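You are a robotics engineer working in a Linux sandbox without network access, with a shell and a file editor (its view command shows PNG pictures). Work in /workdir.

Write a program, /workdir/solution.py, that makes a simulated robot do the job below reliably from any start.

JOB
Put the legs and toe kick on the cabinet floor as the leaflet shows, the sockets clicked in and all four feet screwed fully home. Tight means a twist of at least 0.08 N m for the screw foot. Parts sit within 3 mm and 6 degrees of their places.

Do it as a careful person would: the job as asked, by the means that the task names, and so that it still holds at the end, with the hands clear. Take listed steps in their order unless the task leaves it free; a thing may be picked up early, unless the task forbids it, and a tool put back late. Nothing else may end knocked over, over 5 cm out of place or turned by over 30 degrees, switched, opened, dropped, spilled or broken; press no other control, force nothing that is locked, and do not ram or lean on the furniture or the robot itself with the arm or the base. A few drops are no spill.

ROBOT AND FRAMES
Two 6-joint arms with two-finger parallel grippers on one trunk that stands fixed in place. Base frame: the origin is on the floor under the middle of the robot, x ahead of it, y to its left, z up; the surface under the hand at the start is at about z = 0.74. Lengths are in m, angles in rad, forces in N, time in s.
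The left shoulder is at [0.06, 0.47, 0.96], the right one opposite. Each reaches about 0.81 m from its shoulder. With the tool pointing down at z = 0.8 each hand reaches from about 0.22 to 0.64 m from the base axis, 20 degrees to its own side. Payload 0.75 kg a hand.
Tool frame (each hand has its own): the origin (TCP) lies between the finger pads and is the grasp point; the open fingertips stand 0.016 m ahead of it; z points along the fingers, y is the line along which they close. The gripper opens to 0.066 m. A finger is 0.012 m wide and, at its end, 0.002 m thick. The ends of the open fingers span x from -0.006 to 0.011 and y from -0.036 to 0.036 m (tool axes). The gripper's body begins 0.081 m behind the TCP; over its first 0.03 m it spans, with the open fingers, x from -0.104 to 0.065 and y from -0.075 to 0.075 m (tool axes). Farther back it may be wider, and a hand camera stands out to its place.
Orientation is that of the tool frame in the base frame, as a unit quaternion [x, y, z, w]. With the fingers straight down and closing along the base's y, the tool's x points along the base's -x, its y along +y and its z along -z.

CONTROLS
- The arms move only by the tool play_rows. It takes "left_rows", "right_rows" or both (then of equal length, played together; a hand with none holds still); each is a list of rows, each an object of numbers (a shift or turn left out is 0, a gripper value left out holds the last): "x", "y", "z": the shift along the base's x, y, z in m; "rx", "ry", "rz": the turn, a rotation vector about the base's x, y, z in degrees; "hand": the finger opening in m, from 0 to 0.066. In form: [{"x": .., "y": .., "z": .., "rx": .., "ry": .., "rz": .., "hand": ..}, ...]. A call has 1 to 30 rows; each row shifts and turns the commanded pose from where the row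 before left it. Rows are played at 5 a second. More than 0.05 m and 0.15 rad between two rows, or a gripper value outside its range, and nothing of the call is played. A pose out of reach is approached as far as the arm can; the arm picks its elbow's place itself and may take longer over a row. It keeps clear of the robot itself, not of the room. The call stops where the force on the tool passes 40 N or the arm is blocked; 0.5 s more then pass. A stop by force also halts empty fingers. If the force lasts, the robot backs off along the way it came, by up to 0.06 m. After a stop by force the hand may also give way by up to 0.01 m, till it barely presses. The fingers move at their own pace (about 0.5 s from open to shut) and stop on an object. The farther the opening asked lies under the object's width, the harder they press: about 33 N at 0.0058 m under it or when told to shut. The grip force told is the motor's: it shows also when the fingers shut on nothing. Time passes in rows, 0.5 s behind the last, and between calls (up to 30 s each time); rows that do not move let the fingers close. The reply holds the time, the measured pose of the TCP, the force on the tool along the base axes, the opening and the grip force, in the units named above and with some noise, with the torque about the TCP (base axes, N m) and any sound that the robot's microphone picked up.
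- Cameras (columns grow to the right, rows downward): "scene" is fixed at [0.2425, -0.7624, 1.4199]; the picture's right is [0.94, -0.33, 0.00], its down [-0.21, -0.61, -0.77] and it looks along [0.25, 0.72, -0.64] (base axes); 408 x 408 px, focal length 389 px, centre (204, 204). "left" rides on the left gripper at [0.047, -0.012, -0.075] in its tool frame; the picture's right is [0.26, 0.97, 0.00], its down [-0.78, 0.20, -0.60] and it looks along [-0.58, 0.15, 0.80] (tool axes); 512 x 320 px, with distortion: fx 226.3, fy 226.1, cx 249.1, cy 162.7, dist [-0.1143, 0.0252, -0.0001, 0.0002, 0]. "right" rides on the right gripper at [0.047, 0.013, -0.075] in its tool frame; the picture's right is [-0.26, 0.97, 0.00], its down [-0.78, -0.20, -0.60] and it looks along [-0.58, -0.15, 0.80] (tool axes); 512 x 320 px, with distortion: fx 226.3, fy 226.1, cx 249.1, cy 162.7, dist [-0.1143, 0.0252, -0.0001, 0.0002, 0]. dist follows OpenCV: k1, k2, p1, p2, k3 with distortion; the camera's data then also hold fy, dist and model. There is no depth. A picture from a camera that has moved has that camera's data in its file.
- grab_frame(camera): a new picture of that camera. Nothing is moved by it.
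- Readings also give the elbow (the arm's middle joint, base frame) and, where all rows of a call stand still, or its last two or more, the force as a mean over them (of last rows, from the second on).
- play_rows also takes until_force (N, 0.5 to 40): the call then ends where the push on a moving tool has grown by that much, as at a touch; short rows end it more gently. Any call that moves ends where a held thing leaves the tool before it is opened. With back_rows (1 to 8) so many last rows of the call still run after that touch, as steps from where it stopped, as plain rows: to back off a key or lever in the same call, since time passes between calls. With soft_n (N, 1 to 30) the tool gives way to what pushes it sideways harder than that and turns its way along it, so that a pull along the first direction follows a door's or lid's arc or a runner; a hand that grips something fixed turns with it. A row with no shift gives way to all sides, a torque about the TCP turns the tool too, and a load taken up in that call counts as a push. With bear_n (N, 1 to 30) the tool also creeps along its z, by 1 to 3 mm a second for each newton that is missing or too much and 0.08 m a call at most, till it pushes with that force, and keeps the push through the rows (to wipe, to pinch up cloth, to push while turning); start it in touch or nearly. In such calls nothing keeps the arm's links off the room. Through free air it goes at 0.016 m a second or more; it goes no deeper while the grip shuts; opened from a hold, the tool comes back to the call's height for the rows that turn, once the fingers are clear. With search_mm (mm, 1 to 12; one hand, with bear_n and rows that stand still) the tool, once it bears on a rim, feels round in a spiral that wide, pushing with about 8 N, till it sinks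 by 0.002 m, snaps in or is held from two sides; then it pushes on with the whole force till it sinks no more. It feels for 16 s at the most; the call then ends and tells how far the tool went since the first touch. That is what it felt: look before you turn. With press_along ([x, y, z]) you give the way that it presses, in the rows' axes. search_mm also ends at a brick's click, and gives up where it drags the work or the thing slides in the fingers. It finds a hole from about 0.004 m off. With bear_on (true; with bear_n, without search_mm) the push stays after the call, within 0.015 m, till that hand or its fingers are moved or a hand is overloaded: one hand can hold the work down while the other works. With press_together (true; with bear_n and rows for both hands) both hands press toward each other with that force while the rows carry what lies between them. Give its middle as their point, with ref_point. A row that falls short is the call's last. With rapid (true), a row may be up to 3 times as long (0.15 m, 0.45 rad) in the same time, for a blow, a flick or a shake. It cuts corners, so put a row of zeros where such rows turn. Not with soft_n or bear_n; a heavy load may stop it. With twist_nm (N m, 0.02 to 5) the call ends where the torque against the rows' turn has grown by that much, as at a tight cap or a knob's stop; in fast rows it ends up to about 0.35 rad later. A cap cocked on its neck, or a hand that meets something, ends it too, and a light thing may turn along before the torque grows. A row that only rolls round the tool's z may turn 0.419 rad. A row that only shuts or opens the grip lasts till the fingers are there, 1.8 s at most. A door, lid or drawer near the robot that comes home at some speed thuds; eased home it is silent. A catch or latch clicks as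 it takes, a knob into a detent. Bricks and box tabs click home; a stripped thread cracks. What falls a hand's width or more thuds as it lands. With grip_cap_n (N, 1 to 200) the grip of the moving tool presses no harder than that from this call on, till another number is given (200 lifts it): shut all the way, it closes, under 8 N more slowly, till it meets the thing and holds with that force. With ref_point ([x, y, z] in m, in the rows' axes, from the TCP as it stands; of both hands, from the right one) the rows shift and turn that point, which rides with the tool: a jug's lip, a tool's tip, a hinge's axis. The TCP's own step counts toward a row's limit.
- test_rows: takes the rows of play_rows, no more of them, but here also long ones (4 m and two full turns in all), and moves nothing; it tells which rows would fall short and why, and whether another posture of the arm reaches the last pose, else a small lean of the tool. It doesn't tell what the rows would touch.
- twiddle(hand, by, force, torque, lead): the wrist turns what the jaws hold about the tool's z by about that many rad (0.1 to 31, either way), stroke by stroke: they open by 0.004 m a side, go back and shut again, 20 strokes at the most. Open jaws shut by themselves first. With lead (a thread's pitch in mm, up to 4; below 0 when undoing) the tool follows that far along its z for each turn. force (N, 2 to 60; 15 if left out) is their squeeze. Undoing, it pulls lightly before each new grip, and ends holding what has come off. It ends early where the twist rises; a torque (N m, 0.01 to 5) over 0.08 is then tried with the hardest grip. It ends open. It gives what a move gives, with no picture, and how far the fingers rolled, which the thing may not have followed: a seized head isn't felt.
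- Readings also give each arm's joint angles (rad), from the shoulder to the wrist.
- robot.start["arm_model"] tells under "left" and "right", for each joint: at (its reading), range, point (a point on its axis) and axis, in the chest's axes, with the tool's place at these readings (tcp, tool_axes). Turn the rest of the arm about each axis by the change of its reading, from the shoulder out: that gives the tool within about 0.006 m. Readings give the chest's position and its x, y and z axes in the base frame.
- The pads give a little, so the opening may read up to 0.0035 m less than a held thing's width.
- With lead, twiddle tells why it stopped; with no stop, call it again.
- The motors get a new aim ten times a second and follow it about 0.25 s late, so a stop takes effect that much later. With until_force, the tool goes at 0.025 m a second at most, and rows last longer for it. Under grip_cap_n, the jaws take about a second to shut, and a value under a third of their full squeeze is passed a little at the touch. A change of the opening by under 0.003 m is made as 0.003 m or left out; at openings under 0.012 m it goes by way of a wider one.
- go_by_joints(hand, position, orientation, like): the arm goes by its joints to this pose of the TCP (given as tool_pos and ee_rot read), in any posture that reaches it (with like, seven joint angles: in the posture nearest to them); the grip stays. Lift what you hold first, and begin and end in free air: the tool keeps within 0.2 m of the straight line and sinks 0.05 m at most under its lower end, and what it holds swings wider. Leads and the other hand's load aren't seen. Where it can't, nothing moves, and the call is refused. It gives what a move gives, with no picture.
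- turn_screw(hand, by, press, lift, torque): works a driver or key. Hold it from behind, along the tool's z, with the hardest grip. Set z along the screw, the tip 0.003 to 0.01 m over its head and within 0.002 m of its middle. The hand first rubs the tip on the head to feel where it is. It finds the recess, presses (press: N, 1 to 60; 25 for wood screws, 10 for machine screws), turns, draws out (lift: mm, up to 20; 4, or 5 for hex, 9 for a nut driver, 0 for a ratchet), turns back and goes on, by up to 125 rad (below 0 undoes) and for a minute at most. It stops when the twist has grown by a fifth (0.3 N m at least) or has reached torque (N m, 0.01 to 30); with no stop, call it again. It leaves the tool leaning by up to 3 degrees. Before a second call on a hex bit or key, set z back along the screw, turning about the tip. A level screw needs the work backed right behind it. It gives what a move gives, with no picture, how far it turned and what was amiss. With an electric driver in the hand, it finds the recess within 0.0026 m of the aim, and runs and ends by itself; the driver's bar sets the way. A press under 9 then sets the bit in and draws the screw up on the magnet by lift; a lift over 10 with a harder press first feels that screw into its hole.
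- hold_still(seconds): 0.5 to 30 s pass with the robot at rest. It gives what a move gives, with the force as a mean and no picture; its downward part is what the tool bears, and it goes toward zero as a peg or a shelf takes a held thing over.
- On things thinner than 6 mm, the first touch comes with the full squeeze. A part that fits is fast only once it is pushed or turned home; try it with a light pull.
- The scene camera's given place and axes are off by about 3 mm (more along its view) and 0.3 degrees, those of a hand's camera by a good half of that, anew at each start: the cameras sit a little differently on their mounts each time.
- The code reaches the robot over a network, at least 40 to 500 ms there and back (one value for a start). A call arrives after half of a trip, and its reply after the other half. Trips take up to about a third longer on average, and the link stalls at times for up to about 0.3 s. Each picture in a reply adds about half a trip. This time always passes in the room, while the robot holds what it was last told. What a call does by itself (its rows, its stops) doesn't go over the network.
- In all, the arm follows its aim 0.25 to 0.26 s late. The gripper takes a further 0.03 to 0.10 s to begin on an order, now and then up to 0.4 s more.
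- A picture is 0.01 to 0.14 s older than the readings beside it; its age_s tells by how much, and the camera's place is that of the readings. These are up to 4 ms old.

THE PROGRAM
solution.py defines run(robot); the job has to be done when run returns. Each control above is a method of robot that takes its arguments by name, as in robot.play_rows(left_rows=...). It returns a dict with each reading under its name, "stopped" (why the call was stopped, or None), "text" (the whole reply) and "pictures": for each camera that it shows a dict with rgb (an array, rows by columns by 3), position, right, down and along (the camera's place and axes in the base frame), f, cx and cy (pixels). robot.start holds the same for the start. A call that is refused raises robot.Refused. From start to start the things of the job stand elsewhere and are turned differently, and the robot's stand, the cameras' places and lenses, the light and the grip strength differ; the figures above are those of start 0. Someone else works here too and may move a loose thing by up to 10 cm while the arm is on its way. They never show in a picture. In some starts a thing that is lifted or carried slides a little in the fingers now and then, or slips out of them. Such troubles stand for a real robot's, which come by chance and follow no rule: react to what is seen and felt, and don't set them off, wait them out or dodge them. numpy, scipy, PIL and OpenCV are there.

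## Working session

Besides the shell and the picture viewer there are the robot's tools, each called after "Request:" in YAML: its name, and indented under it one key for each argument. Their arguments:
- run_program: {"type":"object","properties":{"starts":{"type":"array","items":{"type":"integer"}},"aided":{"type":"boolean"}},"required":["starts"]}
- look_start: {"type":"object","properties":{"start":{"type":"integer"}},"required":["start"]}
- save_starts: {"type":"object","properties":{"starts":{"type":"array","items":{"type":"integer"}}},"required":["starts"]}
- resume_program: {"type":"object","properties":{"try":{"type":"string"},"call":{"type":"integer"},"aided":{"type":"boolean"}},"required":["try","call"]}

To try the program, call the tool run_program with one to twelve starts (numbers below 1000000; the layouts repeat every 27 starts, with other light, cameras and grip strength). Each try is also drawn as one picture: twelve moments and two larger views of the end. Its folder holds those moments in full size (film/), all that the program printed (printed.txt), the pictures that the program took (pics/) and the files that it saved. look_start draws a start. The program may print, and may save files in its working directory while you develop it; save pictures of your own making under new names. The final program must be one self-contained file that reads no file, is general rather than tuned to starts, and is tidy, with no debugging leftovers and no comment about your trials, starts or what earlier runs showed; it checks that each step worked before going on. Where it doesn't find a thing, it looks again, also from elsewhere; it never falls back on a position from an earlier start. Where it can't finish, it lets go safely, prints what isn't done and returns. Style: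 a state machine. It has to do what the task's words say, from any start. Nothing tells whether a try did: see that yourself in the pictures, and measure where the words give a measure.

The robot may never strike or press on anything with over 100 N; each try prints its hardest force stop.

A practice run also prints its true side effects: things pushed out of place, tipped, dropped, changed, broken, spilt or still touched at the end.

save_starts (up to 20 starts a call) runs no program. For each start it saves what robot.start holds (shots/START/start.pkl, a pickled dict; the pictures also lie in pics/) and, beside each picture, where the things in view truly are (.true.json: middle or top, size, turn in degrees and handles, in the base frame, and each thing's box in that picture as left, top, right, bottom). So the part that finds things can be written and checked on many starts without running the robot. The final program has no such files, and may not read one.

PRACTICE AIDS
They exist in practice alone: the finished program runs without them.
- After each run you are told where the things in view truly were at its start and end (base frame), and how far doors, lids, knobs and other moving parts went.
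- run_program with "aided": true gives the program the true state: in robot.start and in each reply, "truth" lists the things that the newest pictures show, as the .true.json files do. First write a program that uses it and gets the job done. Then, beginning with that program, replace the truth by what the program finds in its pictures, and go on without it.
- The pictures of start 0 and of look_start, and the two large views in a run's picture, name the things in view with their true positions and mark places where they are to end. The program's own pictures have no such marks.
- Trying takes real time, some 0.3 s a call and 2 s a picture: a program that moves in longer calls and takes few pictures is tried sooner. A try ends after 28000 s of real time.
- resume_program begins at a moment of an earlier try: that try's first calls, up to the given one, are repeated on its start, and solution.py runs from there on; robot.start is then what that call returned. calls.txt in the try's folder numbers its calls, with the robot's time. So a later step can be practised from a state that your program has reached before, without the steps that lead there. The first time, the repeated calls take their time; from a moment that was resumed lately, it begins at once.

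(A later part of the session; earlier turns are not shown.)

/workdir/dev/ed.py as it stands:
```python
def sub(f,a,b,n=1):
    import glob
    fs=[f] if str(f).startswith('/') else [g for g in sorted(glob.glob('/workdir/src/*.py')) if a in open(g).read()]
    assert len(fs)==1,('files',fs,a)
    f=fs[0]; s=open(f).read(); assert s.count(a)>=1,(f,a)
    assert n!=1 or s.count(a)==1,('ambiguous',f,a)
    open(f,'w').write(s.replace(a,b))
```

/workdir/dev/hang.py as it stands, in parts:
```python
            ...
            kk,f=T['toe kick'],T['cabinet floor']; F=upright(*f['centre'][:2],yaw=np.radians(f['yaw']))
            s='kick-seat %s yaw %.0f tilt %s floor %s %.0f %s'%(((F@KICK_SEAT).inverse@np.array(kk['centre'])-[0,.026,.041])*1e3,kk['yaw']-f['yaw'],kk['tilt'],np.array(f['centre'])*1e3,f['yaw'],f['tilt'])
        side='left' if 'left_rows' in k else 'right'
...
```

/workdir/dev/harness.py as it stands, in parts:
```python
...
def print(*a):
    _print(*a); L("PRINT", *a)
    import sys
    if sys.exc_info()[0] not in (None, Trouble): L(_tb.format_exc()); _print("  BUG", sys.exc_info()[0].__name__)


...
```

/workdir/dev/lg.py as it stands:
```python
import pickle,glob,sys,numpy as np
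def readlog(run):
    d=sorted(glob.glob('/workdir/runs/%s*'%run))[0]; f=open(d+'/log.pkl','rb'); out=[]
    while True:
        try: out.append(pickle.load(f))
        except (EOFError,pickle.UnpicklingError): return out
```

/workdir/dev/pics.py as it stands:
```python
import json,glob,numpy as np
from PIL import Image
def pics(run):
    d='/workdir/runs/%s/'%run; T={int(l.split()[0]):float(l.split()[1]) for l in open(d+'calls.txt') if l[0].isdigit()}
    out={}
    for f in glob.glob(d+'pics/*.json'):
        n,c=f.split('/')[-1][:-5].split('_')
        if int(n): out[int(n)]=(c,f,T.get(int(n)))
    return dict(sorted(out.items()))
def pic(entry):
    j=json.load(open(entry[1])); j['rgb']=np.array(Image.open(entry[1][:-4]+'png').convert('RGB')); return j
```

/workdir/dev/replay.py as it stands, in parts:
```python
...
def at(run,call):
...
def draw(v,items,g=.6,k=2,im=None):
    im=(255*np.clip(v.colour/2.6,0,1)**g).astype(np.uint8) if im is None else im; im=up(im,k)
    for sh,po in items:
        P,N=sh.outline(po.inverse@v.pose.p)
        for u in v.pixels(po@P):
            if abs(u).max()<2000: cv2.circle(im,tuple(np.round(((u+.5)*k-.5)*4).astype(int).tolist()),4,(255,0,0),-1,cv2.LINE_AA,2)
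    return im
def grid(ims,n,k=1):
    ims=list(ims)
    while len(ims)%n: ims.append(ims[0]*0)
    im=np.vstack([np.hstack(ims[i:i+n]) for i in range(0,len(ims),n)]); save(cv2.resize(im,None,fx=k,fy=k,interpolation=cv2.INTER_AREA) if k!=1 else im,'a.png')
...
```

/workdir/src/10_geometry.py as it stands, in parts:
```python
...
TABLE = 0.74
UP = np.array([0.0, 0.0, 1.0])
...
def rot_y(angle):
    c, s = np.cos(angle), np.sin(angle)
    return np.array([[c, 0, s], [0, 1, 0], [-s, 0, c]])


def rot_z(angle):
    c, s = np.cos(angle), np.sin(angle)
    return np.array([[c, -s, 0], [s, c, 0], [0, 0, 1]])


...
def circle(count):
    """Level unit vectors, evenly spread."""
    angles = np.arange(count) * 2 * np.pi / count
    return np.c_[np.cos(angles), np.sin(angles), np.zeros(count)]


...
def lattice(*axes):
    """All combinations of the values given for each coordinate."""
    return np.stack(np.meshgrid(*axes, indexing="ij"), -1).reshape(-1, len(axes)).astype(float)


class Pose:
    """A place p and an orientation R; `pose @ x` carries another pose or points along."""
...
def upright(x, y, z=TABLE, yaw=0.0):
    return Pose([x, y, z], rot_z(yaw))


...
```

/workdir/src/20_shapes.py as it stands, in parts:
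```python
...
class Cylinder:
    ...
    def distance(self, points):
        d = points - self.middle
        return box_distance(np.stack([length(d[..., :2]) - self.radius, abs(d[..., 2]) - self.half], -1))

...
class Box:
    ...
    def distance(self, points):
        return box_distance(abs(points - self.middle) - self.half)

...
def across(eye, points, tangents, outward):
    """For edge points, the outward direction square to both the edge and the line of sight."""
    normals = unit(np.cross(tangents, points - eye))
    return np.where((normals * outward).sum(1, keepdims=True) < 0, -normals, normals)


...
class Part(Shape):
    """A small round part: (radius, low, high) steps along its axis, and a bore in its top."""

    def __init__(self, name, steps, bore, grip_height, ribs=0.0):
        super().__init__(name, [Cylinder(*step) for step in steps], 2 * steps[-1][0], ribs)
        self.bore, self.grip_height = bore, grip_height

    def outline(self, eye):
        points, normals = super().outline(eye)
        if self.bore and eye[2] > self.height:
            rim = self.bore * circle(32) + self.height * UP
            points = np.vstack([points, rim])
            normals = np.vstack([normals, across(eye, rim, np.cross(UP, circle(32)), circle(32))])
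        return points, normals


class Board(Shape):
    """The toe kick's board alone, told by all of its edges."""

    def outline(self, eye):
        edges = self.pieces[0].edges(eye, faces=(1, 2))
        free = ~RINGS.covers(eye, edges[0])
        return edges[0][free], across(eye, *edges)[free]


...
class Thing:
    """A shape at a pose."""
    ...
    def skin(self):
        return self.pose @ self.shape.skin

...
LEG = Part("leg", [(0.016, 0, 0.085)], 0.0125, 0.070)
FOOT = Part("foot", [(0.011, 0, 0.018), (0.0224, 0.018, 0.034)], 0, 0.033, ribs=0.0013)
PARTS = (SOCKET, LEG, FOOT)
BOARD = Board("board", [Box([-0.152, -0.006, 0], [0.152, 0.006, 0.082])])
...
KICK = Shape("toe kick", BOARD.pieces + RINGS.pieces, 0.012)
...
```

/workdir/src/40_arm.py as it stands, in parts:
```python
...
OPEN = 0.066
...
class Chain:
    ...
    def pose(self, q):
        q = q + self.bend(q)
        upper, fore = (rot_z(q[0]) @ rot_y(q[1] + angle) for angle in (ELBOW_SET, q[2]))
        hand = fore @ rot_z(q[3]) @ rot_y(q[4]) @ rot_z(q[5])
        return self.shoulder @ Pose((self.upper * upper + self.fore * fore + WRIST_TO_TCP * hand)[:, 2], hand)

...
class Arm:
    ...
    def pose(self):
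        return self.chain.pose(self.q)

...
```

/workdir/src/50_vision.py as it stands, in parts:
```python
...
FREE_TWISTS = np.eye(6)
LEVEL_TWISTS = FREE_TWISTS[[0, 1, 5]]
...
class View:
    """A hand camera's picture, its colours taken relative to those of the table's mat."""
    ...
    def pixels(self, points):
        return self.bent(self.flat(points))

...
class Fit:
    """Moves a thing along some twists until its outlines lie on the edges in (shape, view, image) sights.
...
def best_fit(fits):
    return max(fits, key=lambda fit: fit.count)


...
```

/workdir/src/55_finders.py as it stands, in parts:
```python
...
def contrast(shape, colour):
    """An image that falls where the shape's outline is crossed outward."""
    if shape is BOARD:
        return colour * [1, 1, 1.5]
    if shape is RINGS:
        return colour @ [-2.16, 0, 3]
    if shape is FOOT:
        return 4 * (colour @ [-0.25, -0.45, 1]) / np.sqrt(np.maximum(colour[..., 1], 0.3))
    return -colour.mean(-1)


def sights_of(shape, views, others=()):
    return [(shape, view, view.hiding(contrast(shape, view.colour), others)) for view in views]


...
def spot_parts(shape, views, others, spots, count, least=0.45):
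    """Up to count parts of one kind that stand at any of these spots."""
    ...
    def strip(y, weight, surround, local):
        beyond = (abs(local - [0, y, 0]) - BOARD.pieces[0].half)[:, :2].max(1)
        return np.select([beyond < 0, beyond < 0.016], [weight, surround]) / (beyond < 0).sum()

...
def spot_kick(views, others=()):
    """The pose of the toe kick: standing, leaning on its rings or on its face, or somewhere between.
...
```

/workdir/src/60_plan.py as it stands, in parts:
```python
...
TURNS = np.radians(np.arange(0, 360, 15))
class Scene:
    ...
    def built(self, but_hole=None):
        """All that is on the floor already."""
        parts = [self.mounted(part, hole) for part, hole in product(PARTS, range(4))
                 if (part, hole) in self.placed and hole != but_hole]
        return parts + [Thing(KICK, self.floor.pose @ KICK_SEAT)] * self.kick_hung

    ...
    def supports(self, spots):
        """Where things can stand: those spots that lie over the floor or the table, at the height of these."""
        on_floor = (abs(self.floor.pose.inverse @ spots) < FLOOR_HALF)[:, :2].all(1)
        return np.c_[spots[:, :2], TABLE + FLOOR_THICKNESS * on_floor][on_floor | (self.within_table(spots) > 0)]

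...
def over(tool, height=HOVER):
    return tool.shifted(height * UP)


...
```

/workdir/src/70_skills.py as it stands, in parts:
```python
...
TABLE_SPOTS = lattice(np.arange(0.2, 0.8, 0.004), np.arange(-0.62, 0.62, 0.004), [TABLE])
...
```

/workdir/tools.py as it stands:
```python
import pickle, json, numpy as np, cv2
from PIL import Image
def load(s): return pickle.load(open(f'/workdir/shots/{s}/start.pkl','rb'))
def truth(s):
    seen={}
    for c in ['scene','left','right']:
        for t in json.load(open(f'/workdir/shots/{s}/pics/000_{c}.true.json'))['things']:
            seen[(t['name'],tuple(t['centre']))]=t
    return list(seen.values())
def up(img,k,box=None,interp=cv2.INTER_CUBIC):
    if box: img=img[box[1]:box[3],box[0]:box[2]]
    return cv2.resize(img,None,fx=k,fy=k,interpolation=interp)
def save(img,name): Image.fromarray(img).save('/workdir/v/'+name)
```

View /workdir/v/a.png

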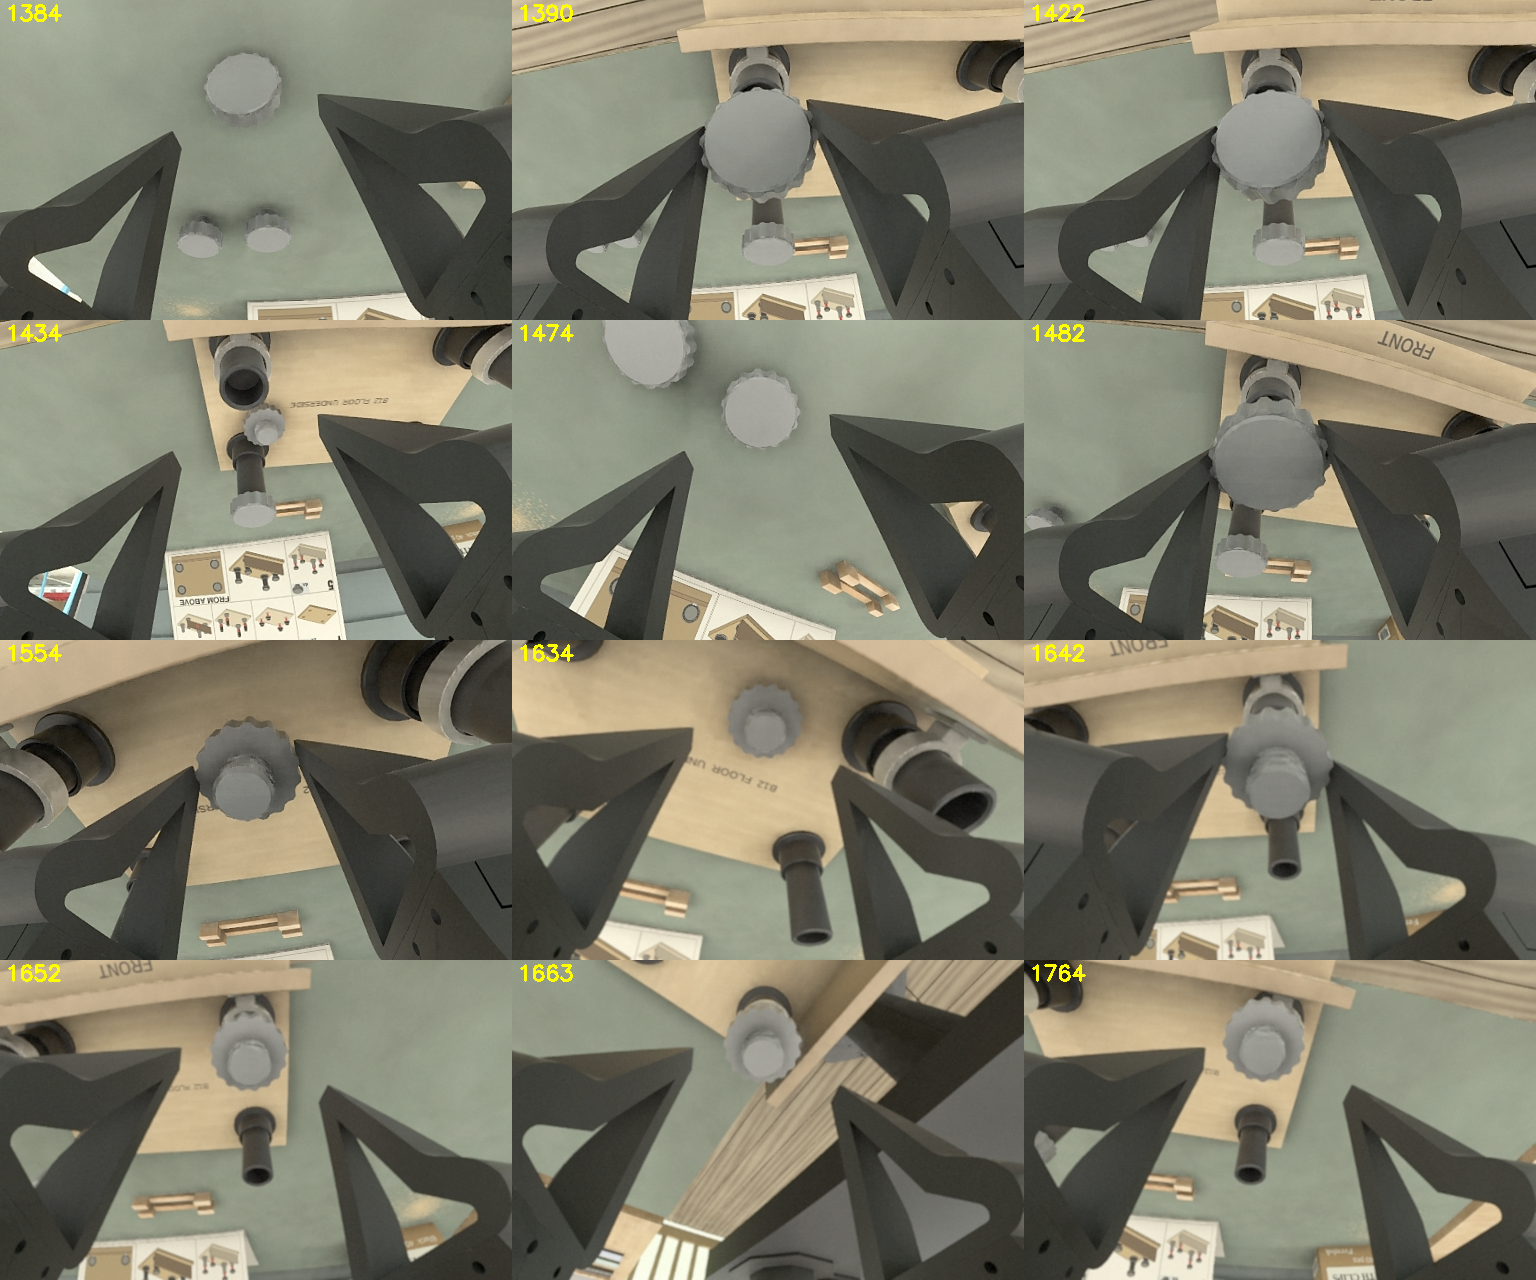

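```bash
cd /workdir; python - <<'E'
exec(open('/workdir/dev/replay.py').read()); exec(open('/workdir/dev/pics.py').read())
P=pics('056_start66')
L=[(n,e[0][0],(np.array(json.load(open(e[1]))['position'])*1e3).round().astype(int).tolist()) for n,e in P.items() if n>620]
print(' | '.join('%d%s %s'%(n,c,','.join(map(str,p))) for n,c,p in L if p[2]<1030))
E
grep -n -A42 "> screw" runs/057_start66/log.txt | grep -E "screw|stroke|bear_n|fit_part" | cut -c1-190 | head -40
```

```text
621r 262,-116,995 | 623r 273,-138,1004 | 626r 356,-88,1005 | 640r 358,-90,986 | 651r 354,-91,988 | 663r 356,-89,986 | 674r 356,-88,982 | 685r 355,-88,984 | 696r 355,-87,986 | 708r 356,-87,986 | 755r 260,-101,994 | 758r 354,-85,996 | 773r 355,-89,983 | 784r 356,-87,985 | 797r 355,-86,984 | 809r 353,-88,983 | 823r 260,-102,993 | 825r 482,-274,904 | 832r 286,18,888 | 843l 277,-12,916 | 849l 272,116,969 | 860l 273,118,990 | 862l 273,118,996 | 864l 343,62,1001 | 875l 341,60,989 | 886l 342,64,983 | 898l 342,64,984 | 913l 272,119,999 | 916r 483,-387,905 | 924r 280,18,889 | 935l 276,-12,910 | 943l 461,144,978 | 954l 462,144,1002 | 956l 463,144,1003 | 958l 478,59,1000 | 969l 478,61,980 | 981l 480,58,980 | 992l 477,60,978 | 1006l 462,144,1007 | 1008l 437,336,1011 | 1011l 175,332,1013 | 1014r 172,-327,1014 | 1017r 434,-336,1017
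639:> screw R 3 #448
643-    =fit_part#450 <[ 439.1 -118.5  837. ] y-93.7 l0.2> share 0.95 n 55
645-  =fit_part#452 <[ 439.7 -118.1  838.2] y-93.7 l0.0> share 0.97 n 56
651-  > stroke R 3 #455
653-    #457 t1053 r 20 {'bear_n': 17, 'twist_nm': 0.1} p [ 442.4 -118.4  870.6] F [-2.6 -5.  21.4] M [ 72. -39.  -2.] o46.2 
660-  =fit_part#463 <[ 439.8 -118.4  836.2] y-93.7 l0.0> share 0.98 n 57
666-  > stroke R 3 #466
668-    #468 t1075 r 21 {'bear_n': 17, 'twist_nm': 0.1} p [ 442.5 -119.   866.4] F [13.  13.9 27.3] M [ 0. 34. -6.] o46.2 
675-  =fit_part#474 <[ 439.9 -118.4  834.1] y-93.7 l0.0> share 0.96 n 55
681-  > stroke R 3 #477
758:> screw R 1 #529
762-    =fit_part#531 <[ 308.2 -110.3  838.5] y-93.7 l0.2> share 0.93 n 39
764-  =fit_part#533 <[ 310.5 -109.2  839.5] y-93.7 l0.0> share 0.79 n 46
770-  > stroke R 1 #536
772-    #538 t1218 r 20 {'bear_n': 17, 'twist_nm': 0.1} p [ 314.2 -111.   870.7] F [ 3.   7.9 25.5] M [-23.   2.  -2.] o46.6 
779-  =fit_part#544 <[ 311.5 -109.   837.5] y-93.7 l0.0> share 0.76 n 44
785-  > stroke R 1 #547
787-    #549 t1240 r 20 {'bear_n': 17, 'twist_nm': 0.1} p [ 314.2 -109.6  868. ] F [ 5.7 11.  28.4] M [-17.  24.  -8.] o46.3 
794-  =fit_part#555 <[ 311.7 -108.7  835.2] y-93.7 l0.0> share 0.76 n 44
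800-  > stroke R 1 #558
1025:> screw L 0 #713
1029-    =fit_part#715 <[322.4 109.4 838.5] y-93.9 l0.2> share 0.98 n 42
1031-  =fit_part#717 <[323.6 107.9 839.7] y-93.9 l0.0> share 0.78 n 45
1037-  > stroke L 0 #720
1039-    #722 t1575 l 20 {'bear_n': 17, 'twist_nm': 0.1} p [328.  107.2 869.4] F [-1.   3.4 18.8] M [-35. -16.   7.] o45.8 
1046-  =fit_part#728 <[323.  108.4 836.3] y-93.9 l0.0> share 0.76 n 44
1052-  > stroke L 0 #731
1054-    #733 t1599 l 20 {'bear_n': 17, 'twist_nm': 0.1} p [326.1 107.8 867.8] F [ 0.9 -1.8 19.5] M [-59.   2.   3.] o45.8 
1061-  =fit_part#739 <[324.1 107.8 834.8] y-93.9 l0.0> share 0.81 n 47
1067-  > stroke L 0 #742
1157:> screw L 2 #805
1161-    =fit_part#807 <[453.3 102.3 839.8] y-93.9 l0.1> share 0.93 n 54
1163-  =fit_part#809 <[453.4 100.5 838.9] y-93.9 l0.0> share 0.90 n 52
1170-  > stroke L 2 #813
1172-    #815 t1784 l 20 {'bear_n': 17, 'twist_nm': 0.1} p [455.6  98.6 868.8] F [ 9.4 -9.6 23.8] M [-39.  14.  14.] o46.0 
1179-  =fit_part#821 <[453.3 100.1 836.7] y-93.9 l0.0> share 0.90 n 52
1188-  > stroke L 2 #827
1190-    #829 t1811 l 20 {'bear_n': 17, 'twist_nm': 0.1} p [456.4  99.  869.4] F [ 8.1 -6.7 20.7] M [-33.  26.   6.] o46.1 
1197-  =fit_part#835 <[453.1 100.8 834. ] y-93.9 l0.0> share 0.93 n 54
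```

```bash
cd /workdir; python - <<'E'
import glob,re
for d in sorted(glob.glob('runs/054*'))+sorted(glob.glob('runs/057*')):
    out=[];cur=None
    for l in open(d+'/log.txt'):
        if l.startswith('> screw'): cur=[l.split()[2]+l.split()[3]]; out.append(cur)
        m=re.search(r"'bear_n': (\d+), 'twist_nm': ([\d.]+)\}.*F \[(.*?)\] M \[(.*?)\] o[\d.]+ ?(.*)",l)
        if m and cur is not None:
            F=float(m[3].split()[2]); M=float(m[4].split()[2])
            if m[1]=='21' or m[5].strip(): cur.append('%s%.0f/%.0f%s'%('s' if m[2]!='0.1' else '',F,M,'T' if 'torque' in m[5] else ('!' if m[5].strip() else '')))
            else: cur.append('.')
    print(d[5:],' | '.join(' '.join(c) for c in out))
E
grep -m3 "torque" runs/057_start66/log.txt | cut -c1-400
```

```text
054_start54 R3 . . . -3/-5T s-3/-4T | R1 . . . 4/-12T s2/-3T | L0 . . . 1/-1T s-1/-2T | L2 . . . . 0/-3T s-1/-2T
054_start55 R3 . . . 1/-5T s2/-1T | R1 . . . 1/-2T s0/-4T | L0 . . . . 2/-3T s3/-6T | L2 . . . 0/-5T s1/-5T
054_start56 R3 . . . -0/-7T s30/20 | R1 . . . 6/-18T s3/-10T | L0 . . . 0/-10T s6/-8T | L2 . . . . -0/-6! 1/-5T s-2/-1T
054_start57 R3 . . . . -0/-2! 4/1T s5/-6T | R1 . . . . 0/-2T s-3/3T | L0 . . . . -0/1T s-1/0T | L2 . . . 2/-4T s1/-6T
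054_start58 R3 . . . -2/-8T s-1/-5T | R1 . . . -0/-4T s0/-4T | L0 . . . 4/-2T s25/19 | L2 . . . 1/-4T s2/-2T
054_start59 R1 . . . -2/-1T s28/18 | R3 . . . -3/-1T s-3/-1T | L0 . . . . 1/-8T s2/2T | L2 . . . 1/-9T s-0/-2T
054_start60 R3 . . . 0/-2T s1/-2T | R1 . . . -0/-14T s-0/-9T | L0 . . . . 0/-4T s26/7 | L2 . . . . -1/-6T s-1/-7T
054_start61 R1 . . . 0/0T s0/-7T | R3 . . . 4/-3T s4/-3T | L0 . . . . -2/-4T s25/22 | L2 . . . 1/-4T s5/4T
054_start62 R3 . . . 1/-7T s-0/-2T | R1 . . . 3/-12T s3/-7T | L0 . . . 5/-5T s3/-3T | L2 . . . -2/-3T s-2/-2T
054_start63 R1 . . . . 0/-3T s1/1T | R3 . . . -1/-4T s5/-8T | L0 . . . . -0/2T s2/-8T | L2 . . . 3/-5T s2/4T
054_start64 R3 . . . 1/0T s4/0T | R1 . . . -1/-7T s27/15 | L0 . . . . -2/-2T s28/21 | L2 . . . 0/-2T s1/-2T
054_start65 R1 . . . -0/-4T s-1/-3T | R3 . . . -0/-3T s2/-8T | L0 . . . 6/-8T s1/-13T | L2 . . . -1/-7T s-1/-1T
057_start66 R3 . . . . -1/-4T s1/-4T | R1 . . . . 25/11 -2/3T s-2/2T | L0 . . . 2/1T s28/41 | L2 . . . -3/-4T s3/3T
057_start69 R3 . . . 1/-7T s3/-6T | R1 . . . . 2/-9T s0/-3T | L0 . . . . 3/-14T s24/10 | L2 . . . 2/-7T s2/-5T
    #501 t1140 r 20 {'bear_n': 21, 'twist_nm': 0.1} p [ 441.6 -117.6  863.8] F [-2.7 -2.2 -1. ] M [ 41. -25.  -4.] o46.0 stopped in row 12 (right hand): the torque grew by the amount asked; the commanded pose is now the measured one
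    #503 t1146 r 15 {'bear_n': 21, 'twist_nm': 0.125} p [ 442.1 -117.7  863.4] F [3.1 3.3 1.4] M [-19.  21.  -4.] o46.0 stopped in row 11 (right hand): the torque grew by the amount asked; the commanded pose is now the measured one
    #593 t1335 r 20 {'bear_n': 21, 'twist_nm': 0.1} p [ 312.7 -110.   863.6] F [-1.9 -1.4 -1.8] M [ 35. -19.   3.] o45.8 stopped in row 20 (right hand): the torque grew by the amount asked; the commanded pose is now the measured one
```

```bash
cd /workdir; cat dev/lg.py; python - <<'E'
exec(open('/workdir/dev/replay.py').read())
import glob
for d in sorted(glob.glob('runs/04[6-9]*'))+sorted(glob.glob('runs/05[0-3]*')):
    try: lg=readlog(d[5:])
    except Exception as e: continue
    for name,n,k,r in lg[::-1]:
        T=[t for t in (r.get('truth') or []) if t['name']=='screw foot' and t.get('tilt',0)>10]
        if T: print(d,n,T); break
lg=readlog('057_start69'); print([t for t in lg[0][3]['truth'] if t['name']=='screw foot'][0])
E
grep -E "^STEP" runs/057_start69/log.txt | tail -14; grep -E "^STEP FEET" runs/057_start66/log.txt | head -1; for s in 54 57 60 63; do grep -E "^STEP FEET" runs/054_start$s/log.txt | head -1; done
```

```text
import pickle,glob,sys,numpy as np
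def readlog(run):
    d=sorted(glob.glob('/workdir/runs/%s*'%run))[0]; f=open(d+'/log.pkl','rb'); out=[]
    while True:
        try: out.append(pickle.load(f))
        except (EOFError,pickle.UnpicklingError): return out
runs/048_start43 527 [{'name': 'screw foot', 'centre': [0.491, -0.451, 0.759], 'size': [0.048, 0.048, 0.034], 'yaw': 17.0, 'tilt': 54, 'foot_top_z': [0.723, 0.795]}]
{'name': 'screw foot', 'centre': [0.389, -0.296, 0.757], 'size': [0.048, 0.048, 0.034], 'yaw': -80.0, 'tilt': 0, 'foot_top_z': [0.74, 0.774]}
STEP KICK call 381 t983 cpu19
STEP KICK call 402 t1055 cpu21
STEP KICK call 449 t1167 cpu23
STEP FEET call 454 t1184 cpu23
STEP FEET call 478 t1242 cpu24
STEP FEET call 530 t1365 cpu24
STEP FEET call 551 t1410 cpu25
STEP FEET call 612 t1549 cpu25
STEP FEET call 628 t1593 cpu26
STEP FEET call 650 t1643 cpu26
STEP FEET call 713 t1791 cpu27
STEP FEET call 730 t1836 cpu27
STEP FEET call 753 t1895 cpu28
STEP CHECK call 803 t2008 cpu29
STEP FEET call 426 t986 cpu21
STEP FEET call 437 t1019 cpu25
STEP FEET call 540 t1228 cpu41
STEP FEET call 429 t948 cpu25
STEP FEET call 388 t910 cpu25
```

```bash
cd /workdir; cat > dev/fallen.py <<'E'
exec(open('/workdir/dev/replay.py').read()); exec(open('/workdir/dev/pics.py').read())
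def resting(shape,tilt):
    R=rot_y(np.radians(tilt)); head=R@shape.pieces[-1].middle
    return Pose([-head[0],0,-(shape.skin@R.T)[:,2].min()],R)
def hyp(spot,views,others,reaches=(8,5,3,2,2)):
    sights=sights_of(FOOT,views,others); out={}
    for tilt in (0,54,90,180):
        yaws=TURNS[::3] if tilt%180 else [0]
        out[tilt]=best_fit(Fit(sights,Pose(spot,rot_z(y))@resting(FOOT,tilt),LEVEL_TWISTS,(.006,.006,.4),reaches) for y in yaws)
    return out
def show(o): return ' '.join('%d:%.2f/%d'%(t,f.share,f.count) for t,f in o.items())
E
python - <<'E'
exec(open('/workdir/dev/fallen.py').read())
import time
job,_=at('057_start69',455); P=pics('056_start69'); ks=list(P)
sc=job.scene; sc.floor.pose=upright(.387,-.012,yaw=np.radians(-93.6))
for a in job.arms: a.opening=OPEN
def V(n): return View(job.arms[P[n][0]=='right'],pic(P[n]))
for first in (808,933,1059,1436,1574):
    i=ks.index(first); vs=[V(n) for n in ks[i:i+12]]
    others=sc.built()
    found=spot_parts(FOOT,vs,others,sc.supports(TABLE_SPOTS),4)
    for t in found:
        t0=time.time(); o=hyp(np.r_[t.pose.p[:2],sc.supports(t.pose.p[None])[0,2]],vs,others); b=max(o.values(),key=lambda f:f.share)
        print(first,t.pose.p*1e3,show(o),'yaw %.0f'%np.degrees(b.pose.yaw),'%.1fs'%(time.time()-t0))
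E
```

```text
808 [ 552.  -360.1  738.5] 0:0.65/305 54:0.63/286 90:0.55/298 180:0.25/120 yaw 0 0.8s
808 [ 564.  -432.1  738.2] 0:0.57/245 54:0.54/224 90:0.50/229 180:0.34/146 yaw 0 0.8s
808 [ 378.4 -375.6  738.7] 0:0.73/77 54:0.87/124 90:0.64/101 180:0.42/48 yaw 164 0.8s
933 [ 551.2 -359.5  739.4] 0:0.66/313 54:0.61/274 90:0.56/301 180:0.24/114 yaw 0 0.8s
933 [ 564.  -432.   738.2] 0:0.60/260 54:0.55/230 90:0.50/231 180:0.35/154 yaw 0 0.8s
933 [ 382.7 -372.6  738.5] 0:0.68/72 54:0.80/115 90:0.54/86 180:0.50/57 yaw 163 0.8s
1059 [ 551.6 -359.8  739. ] 0:0.66/311 54:0.58/269 90:0.52/281 180:0.29/138 yaw 0 0.7s
1059 [ 563.7 -431.8  738.6] 0:0.61/259 54:0.61/230 90:0.51/235 180:0.37/156 yaw 114 0.7s
1059 [ 396.  -359.5  738.3] 0:0.68/79 54:0.84/112 90:0.54/89 180:0.58/73 yaw 145 0.7s
1436 [ 564.1 -432.2  737.8] 0:0.61/297 54:0.44/259 90:0.50/272 180:0.37/177 yaw 0 0.7s
1436 [ 551.5 -359.8  738.6] 0:0.65/402 54:0.62/350 90:0.55/390 180:0.30/191 yaw -0 0.7s
1436 [ 414.8 -100.1  752.3] 0:0.48/151 54:0.52/221 90:0.45/184 180:0.54/170 yaw 180 0.7s
1574 [ 563.4 -431.6  738.7] 0:0.63/253 54:0.59/239 90:0.51/245 180:0.36/154 yaw -0 0.7s
```

```bash
cd /workdir; python - <<'E'
exec(open('/workdir/dev/fallen.py').read())
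job,_=at('057_start69',455); P=pics('056_start69')
for a in job.arms: a.opening=OPEN
def V(n): return View(job.arms[P[n][0]=='right'],pic(P[n]))
ims=[]
for n,xy,z in ((636,(.389,-.296),0),(714,(.378,-.376),0),(1090,(.396,-.36),0),(1262,(.41,-.35),0),(1384,(.40,-.37),0),(1474,(.552,-.36),0),(1548,(.415,-.1),.018),(1634,(.36,.04),.018)):
    v=V(n); spots=np.r_[xy,TABLE+z]+lattice(*[np.arange(-0.04, 0.041, 0.002)] * 2, [0])
    f=spot_parts(FOOT,[v],[],spots,1,least=.2)
    if not f: print(n,'none'); continue
    o=hyp(np.r_[f[0].pose.p[:2],TABLE+z],[v],[]); print(n,f[0].pose.p*1e3,show(o))
    u=v.pixels(f[0].pose.p+.026*UP).round().astype(int); 
    a=(255*np.clip(v.colour/1.6,0,1)).astype(np.uint8); a=cv2.copyMakeBorder(a,60,60,60,60,0)
    ims.append(up(a[u[1]:u[1]+120,u[0]:u[0]+120],3))
grid(ims,4)
E
```

```text
636 [ 384.4 -291.8  739.8] 0:0.93/53 54:0.73/55 90:0.62/50 180:0.40/23
714 [ 375.  -376.7  739.3] 0:0.68/39 54:0.89/51 90:0.53/44 180:0.41/23
1090 [ 395.9 -360.4  738.6] 0:0.76/44 54:0.94/54 90:0.58/47 180:0.54/31
1262 [ 411.6 -356.3  738.8] 0:0.71/41 54:0.92/63 90:0.63/51 180:0.58/33
1384 [ 400.4 -382.   739.9] 0:0.74/43 54:0.70/52 90:0.59/49 180:0.32/18
1474 [ 550.  -360.1  739.6] 0:0.86/50 54:0.81/53 90:0.56/46 180:0.40/23
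1548 [414.  -98.4 756. ] 0:0.59/33 54:0.68/48 90:0.57/46 180:0.64/37
1634 [352.6  19.2 758.1] 0:0.52/29 54:0.54/39 90:0.48/40 180:0.76/44
```

View /workdir/v/a.png

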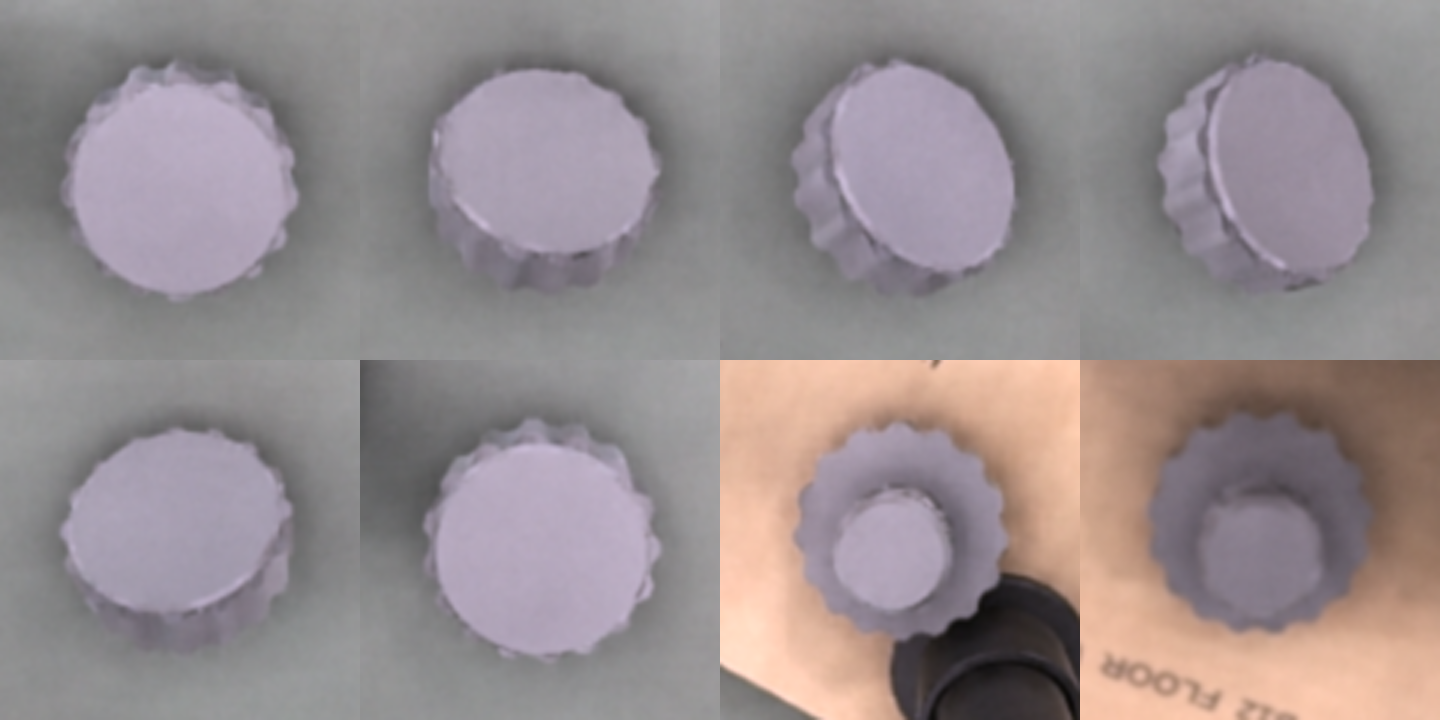

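```bash
cd /workdir; python - <<'E'
exec(open('/workdir/dev/fallen.py').read())
job,_=at('057_start69',382); P=pics('056_start69'); ks=list(P)
sc=job.scene; sc.floor.pose=upright(.387,-.012,yaw=np.radians(-93.6))
for a in job.arms: a.opening=OPEN
def V(n): return View(job.arms[P[n][0]=='right'],pic(P[n]))
for ns in ([429],[454],ks[ks.index(462):][:12],[516],ks[ks.index(520):][:12],[552]):
    p=spot_kick([V(n) for n in ns],sc.built())
    print(ns[0],fmt(p),None if p is None else (p@np.array([[-.152,0,0],[.152,0,0]]))*1e3)
vs=[V(n) for n in ks[ks.index(520):][:12]]
print([fmt(t) for t in spot_parts(FOOT,vs,sc.built()+[Thing(KICK,p)],sc.supports(TABLE_SPOTS),4)])
print([round(1e3*Thing(KICK,p).distance(t.skin).min(),1) for t in spot_parts(FOOT,vs,sc.built()+[Thing(KICK,p)],sc.supports(TABLE_SPOTS),4)])
E
grep -n "^> " runs/057_start69/log.txt | grep kick | cut -c1-150
```

```text
429 <[ 643.4 -274.2  740. ] y-89.0 l0.0> [[ 640.9 -122.2  740. ]
 [ 646.  -426.1  740. ]]
454 <[ 528.7 -181.1  740. ] y-104.9 l0.0> [[ 567.9  -34.2  740. ]
 [ 489.6 -328.   740. ]]
462 <[ 557.1 -209.7  745.8] y-103.0 l75.7> [[ 591.4  -61.6  745.8]
 [ 522.8 -357.7  745.8]]
516 <[ 467.7 -268.8  723.4] y-111.0 l59.8> [[ 522.3 -126.9  724.1]
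 [ 413.2 -410.6  722.7]]
520 <[ 465.1 -264.8  742.9] y-111.0 l40.3> [[ 519.7 -122.9  743.2]
 [ 410.6 -406.6  742.6]]
552 <[ 467.7 -267.   730. ] y-110.8 l56.0> [[ 521.6 -124.8  731.9]
 [ 413.9 -409.1  728.1]]
['foot@<[ 564.3 -432.2  737.8] y0.0 l0.0>', 'foot@<[ 386.  -291.5  740.2] y0.0 l0.0>', 'foot@<[ 551.2 -359.7  738.9] y0.0 l0.0>', 'foot@<[ 397.1 -380.9  739.9] y0.0 l0.0>']
[np.float64(55.2), np.float64(48.3), np.float64(17.4), np.float64(13.1)]
525:> slide_kick R <[147.    0.   69.9] y-175.8 l40.3> <[147.    0.   69.9] y-175.8 l40.3> [22] #368
544:> pick_kick R <[ 0.   0.  69.9] y1.8 l20.6> <[ 0.   0.  69.9] y1.8 l20.6> #381
559:> stand_kick R <[ 520. -180.  740.] y-105.0 l0.0> #391
573:> pick_kick R <[ 0.  0. 70.] y-0.0 l0.0> <[ 0.  0. 70.] y-0.0 l0.0> #402
586:> hang_kick R #410
646:> check_kick #449
```

```bash
cd /workdir; python - <<'E'
exec(open('/workdir/dev/ed.py').read())
sub(0,'''    """A small round part: (radius, low, high) steps along its axis, and a bore in its top."""

    def __init__(self, name, steps, bore, grip_height, ribs=0.0):
        super().__init__(name, [Cylinder(*step) for step in steps], 2 * steps[-1][0], ribs)
        self.bore, self.grip_height = bore, grip_height
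''','''    """A small round part: (radius, low, high) steps along its axis, and a bore in its top.

    falls are the tilts in degrees at which it comes to rest when it is knocked over.
    """

    def __init__(self, name, steps, bore, grip_height, ribs=0.0, falls=()):
        super().__init__(name, [Cylinder(*step) for step in steps], 2 * steps[-1][0], ribs)
        self.bore, self.grip_height, self.head = bore, grip_height, self.pieces[-1].middle
        self.rests = [Pose(-np.r_[(R @ self.head)[:2], (self.skin @ R[2]).min()], R)
                      for R in map(rot_y, np.radians([0, *falls]))]
''')
sub(0,'''class Board(Shape):''','''class Ends(Shape):
    """A round part, told by the rim of that flat end which faces the eye."""

    def outline(self, eye):
        end, z = (self.pieces[-1], self.height) if eye[2] > self.height / 2 else (self.pieces[0], 0)
        rim = end.radius * circle(32) + z * UP
        return rim, across(eye, rim, np.cross(UP, circle(32)), circle(32))


class Board(Shape):''')
sub(0,'''0, 0.033, ribs=0.0013)
''','''0, 0.033, ribs=0.0013, falls=(54, 90, 180))
FOOT_ENDS = Ends("ends", [Cylinder(0.0105, 0, 0.018), Cylinder(0.021, 0.018, 0.034)])
''')
sub(0,'''    if shape is BOARD:
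        return colour * [1, 1, 1.5]''','''    if shape in (BOARD, FOOT_ENDS):
        return colour * [1, 1, 1.5]''')
E
cat >> dev/fallen.py <<'E'
TW=FREE_TWISTS[[0,1,2,5]]
def hyp2(spot,views,others,reaches=(10,6,4,2,2)):
    s1,s2=sights_of(FOOT,views,others),sights_of(FOOT_ENDS,views,others); out={}
    for rest in FOOT.rests:
        yaws=TURNS[::3] if abs(rest.R[2,2])<.9 else [0]; best=None
        for y in yaws:
            f=Fit(s1,Pose(spot,rot_z(y))@rest,TW,(.006,.006,.001,.4),reaches)
            f=Fit(s1+s2,f.pose,TW,(.002,.002,.001,.2),(4,3,2))
            a,b=(Fit(s,f.pose,TW,[1e-6]*4,(2,)).share for s in (s1,s2))
            if best is None or a+b>best[0]+best[1]: best=(a,b,f)
        out[round(np.degrees(rest.lean))]=best
    return out
def show2(o): return ' '.join('%d:%.2f+%.2f'%(t,a,b) for t,(a,b,f) in o.items())+' -> %d'%max(o,key=lambda t:o[t][0]+o[t][1])
E
python - <<'E'
exec(open('/workdir/dev/fallen.py').read())
import time
job,_=at('057_start69',455); P=pics('056_start69')
for a in job.arms: a.opening=OPEN
def V(n): return View(job.arms[P[n][0]=='right'],pic(P[n]))
ims=[]
for n,xy,z in ((636,(.389,-.296),0),(714,(.378,-.376),0),(1090,(.396,-.36),0),(1262,(.41,-.35),0),(1384,(.40,-.37),0),(1474,(.552,-.36),0),(1548,(.415,-.1),.018),(1634,(.36,.04),.018)):
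    v=V(n); spots=np.r_[xy,TABLE+z]+lattice(*[np.arange(-0.04, 0.041, 0.002)] * 2, [0])
    f=spot_parts(FOOT,[v],[],spots,1,least=.2); t0=time.time()
    o=hyp2(np.r_[f[0].pose.p[:2],TABLE+z],[v],[]); print(n,show2(o),'%.1fs'%(time.time()-t0))
    u=v.pixels(f[0].pose.p+.026*UP).round().astype(int); p=max(o.values(),key=lambda b:b[0]+b[1])[2].pose
    a=draw(v,[(FOOT,p),(FOOT_ENDS,p)],k=3,im=(255*np.clip(v.colour/1.6,0,1)).astype(np.uint8)); a=cv2.copyMakeBorder(a,180,180,180,180,0)
    ims.append(a[u[1]*3:u[1]*3+360,u[0]*3:u[0]*3+360])
grid(ims,4)
E
```

```text
636 0:0.95+0.81 54:0.90+0.36 90:0.50+0.72 180:0.62+0.02 -> 0 0.2s
714 0:0.67+0.27 54:0.86+0.84 90:0.57+0.56 180:0.47+0.19 -> 54 0.2s
1090 0:0.87+0.33 54:0.94+0.72 90:0.52+0.60 180:0.56+0.19 -> 54 0.2s
1262 0:0.60+0.44 54:0.92+0.69 90:0.50+0.61 180:0.62+0.10 -> 54 0.2s
1384 0:0.74+0.28 54:0.85+0.84 90:0.56+0.64 180:0.33+0.19 -> 54 0.2s
1474 0:0.95+0.80 54:0.84+0.44 90:0.56+0.81 180:0.70+0.03 -> 0 0.2s
1548 0:0.59+0.53 54:0.69+0.50 90:0.52+0.67 180:0.78+0.27 -> 54 0.2s
1634 0:0.50+0.33 54:0.67+0.34 90:0.41+0.65 180:0.81+0.57 -> 180 0.2s
```

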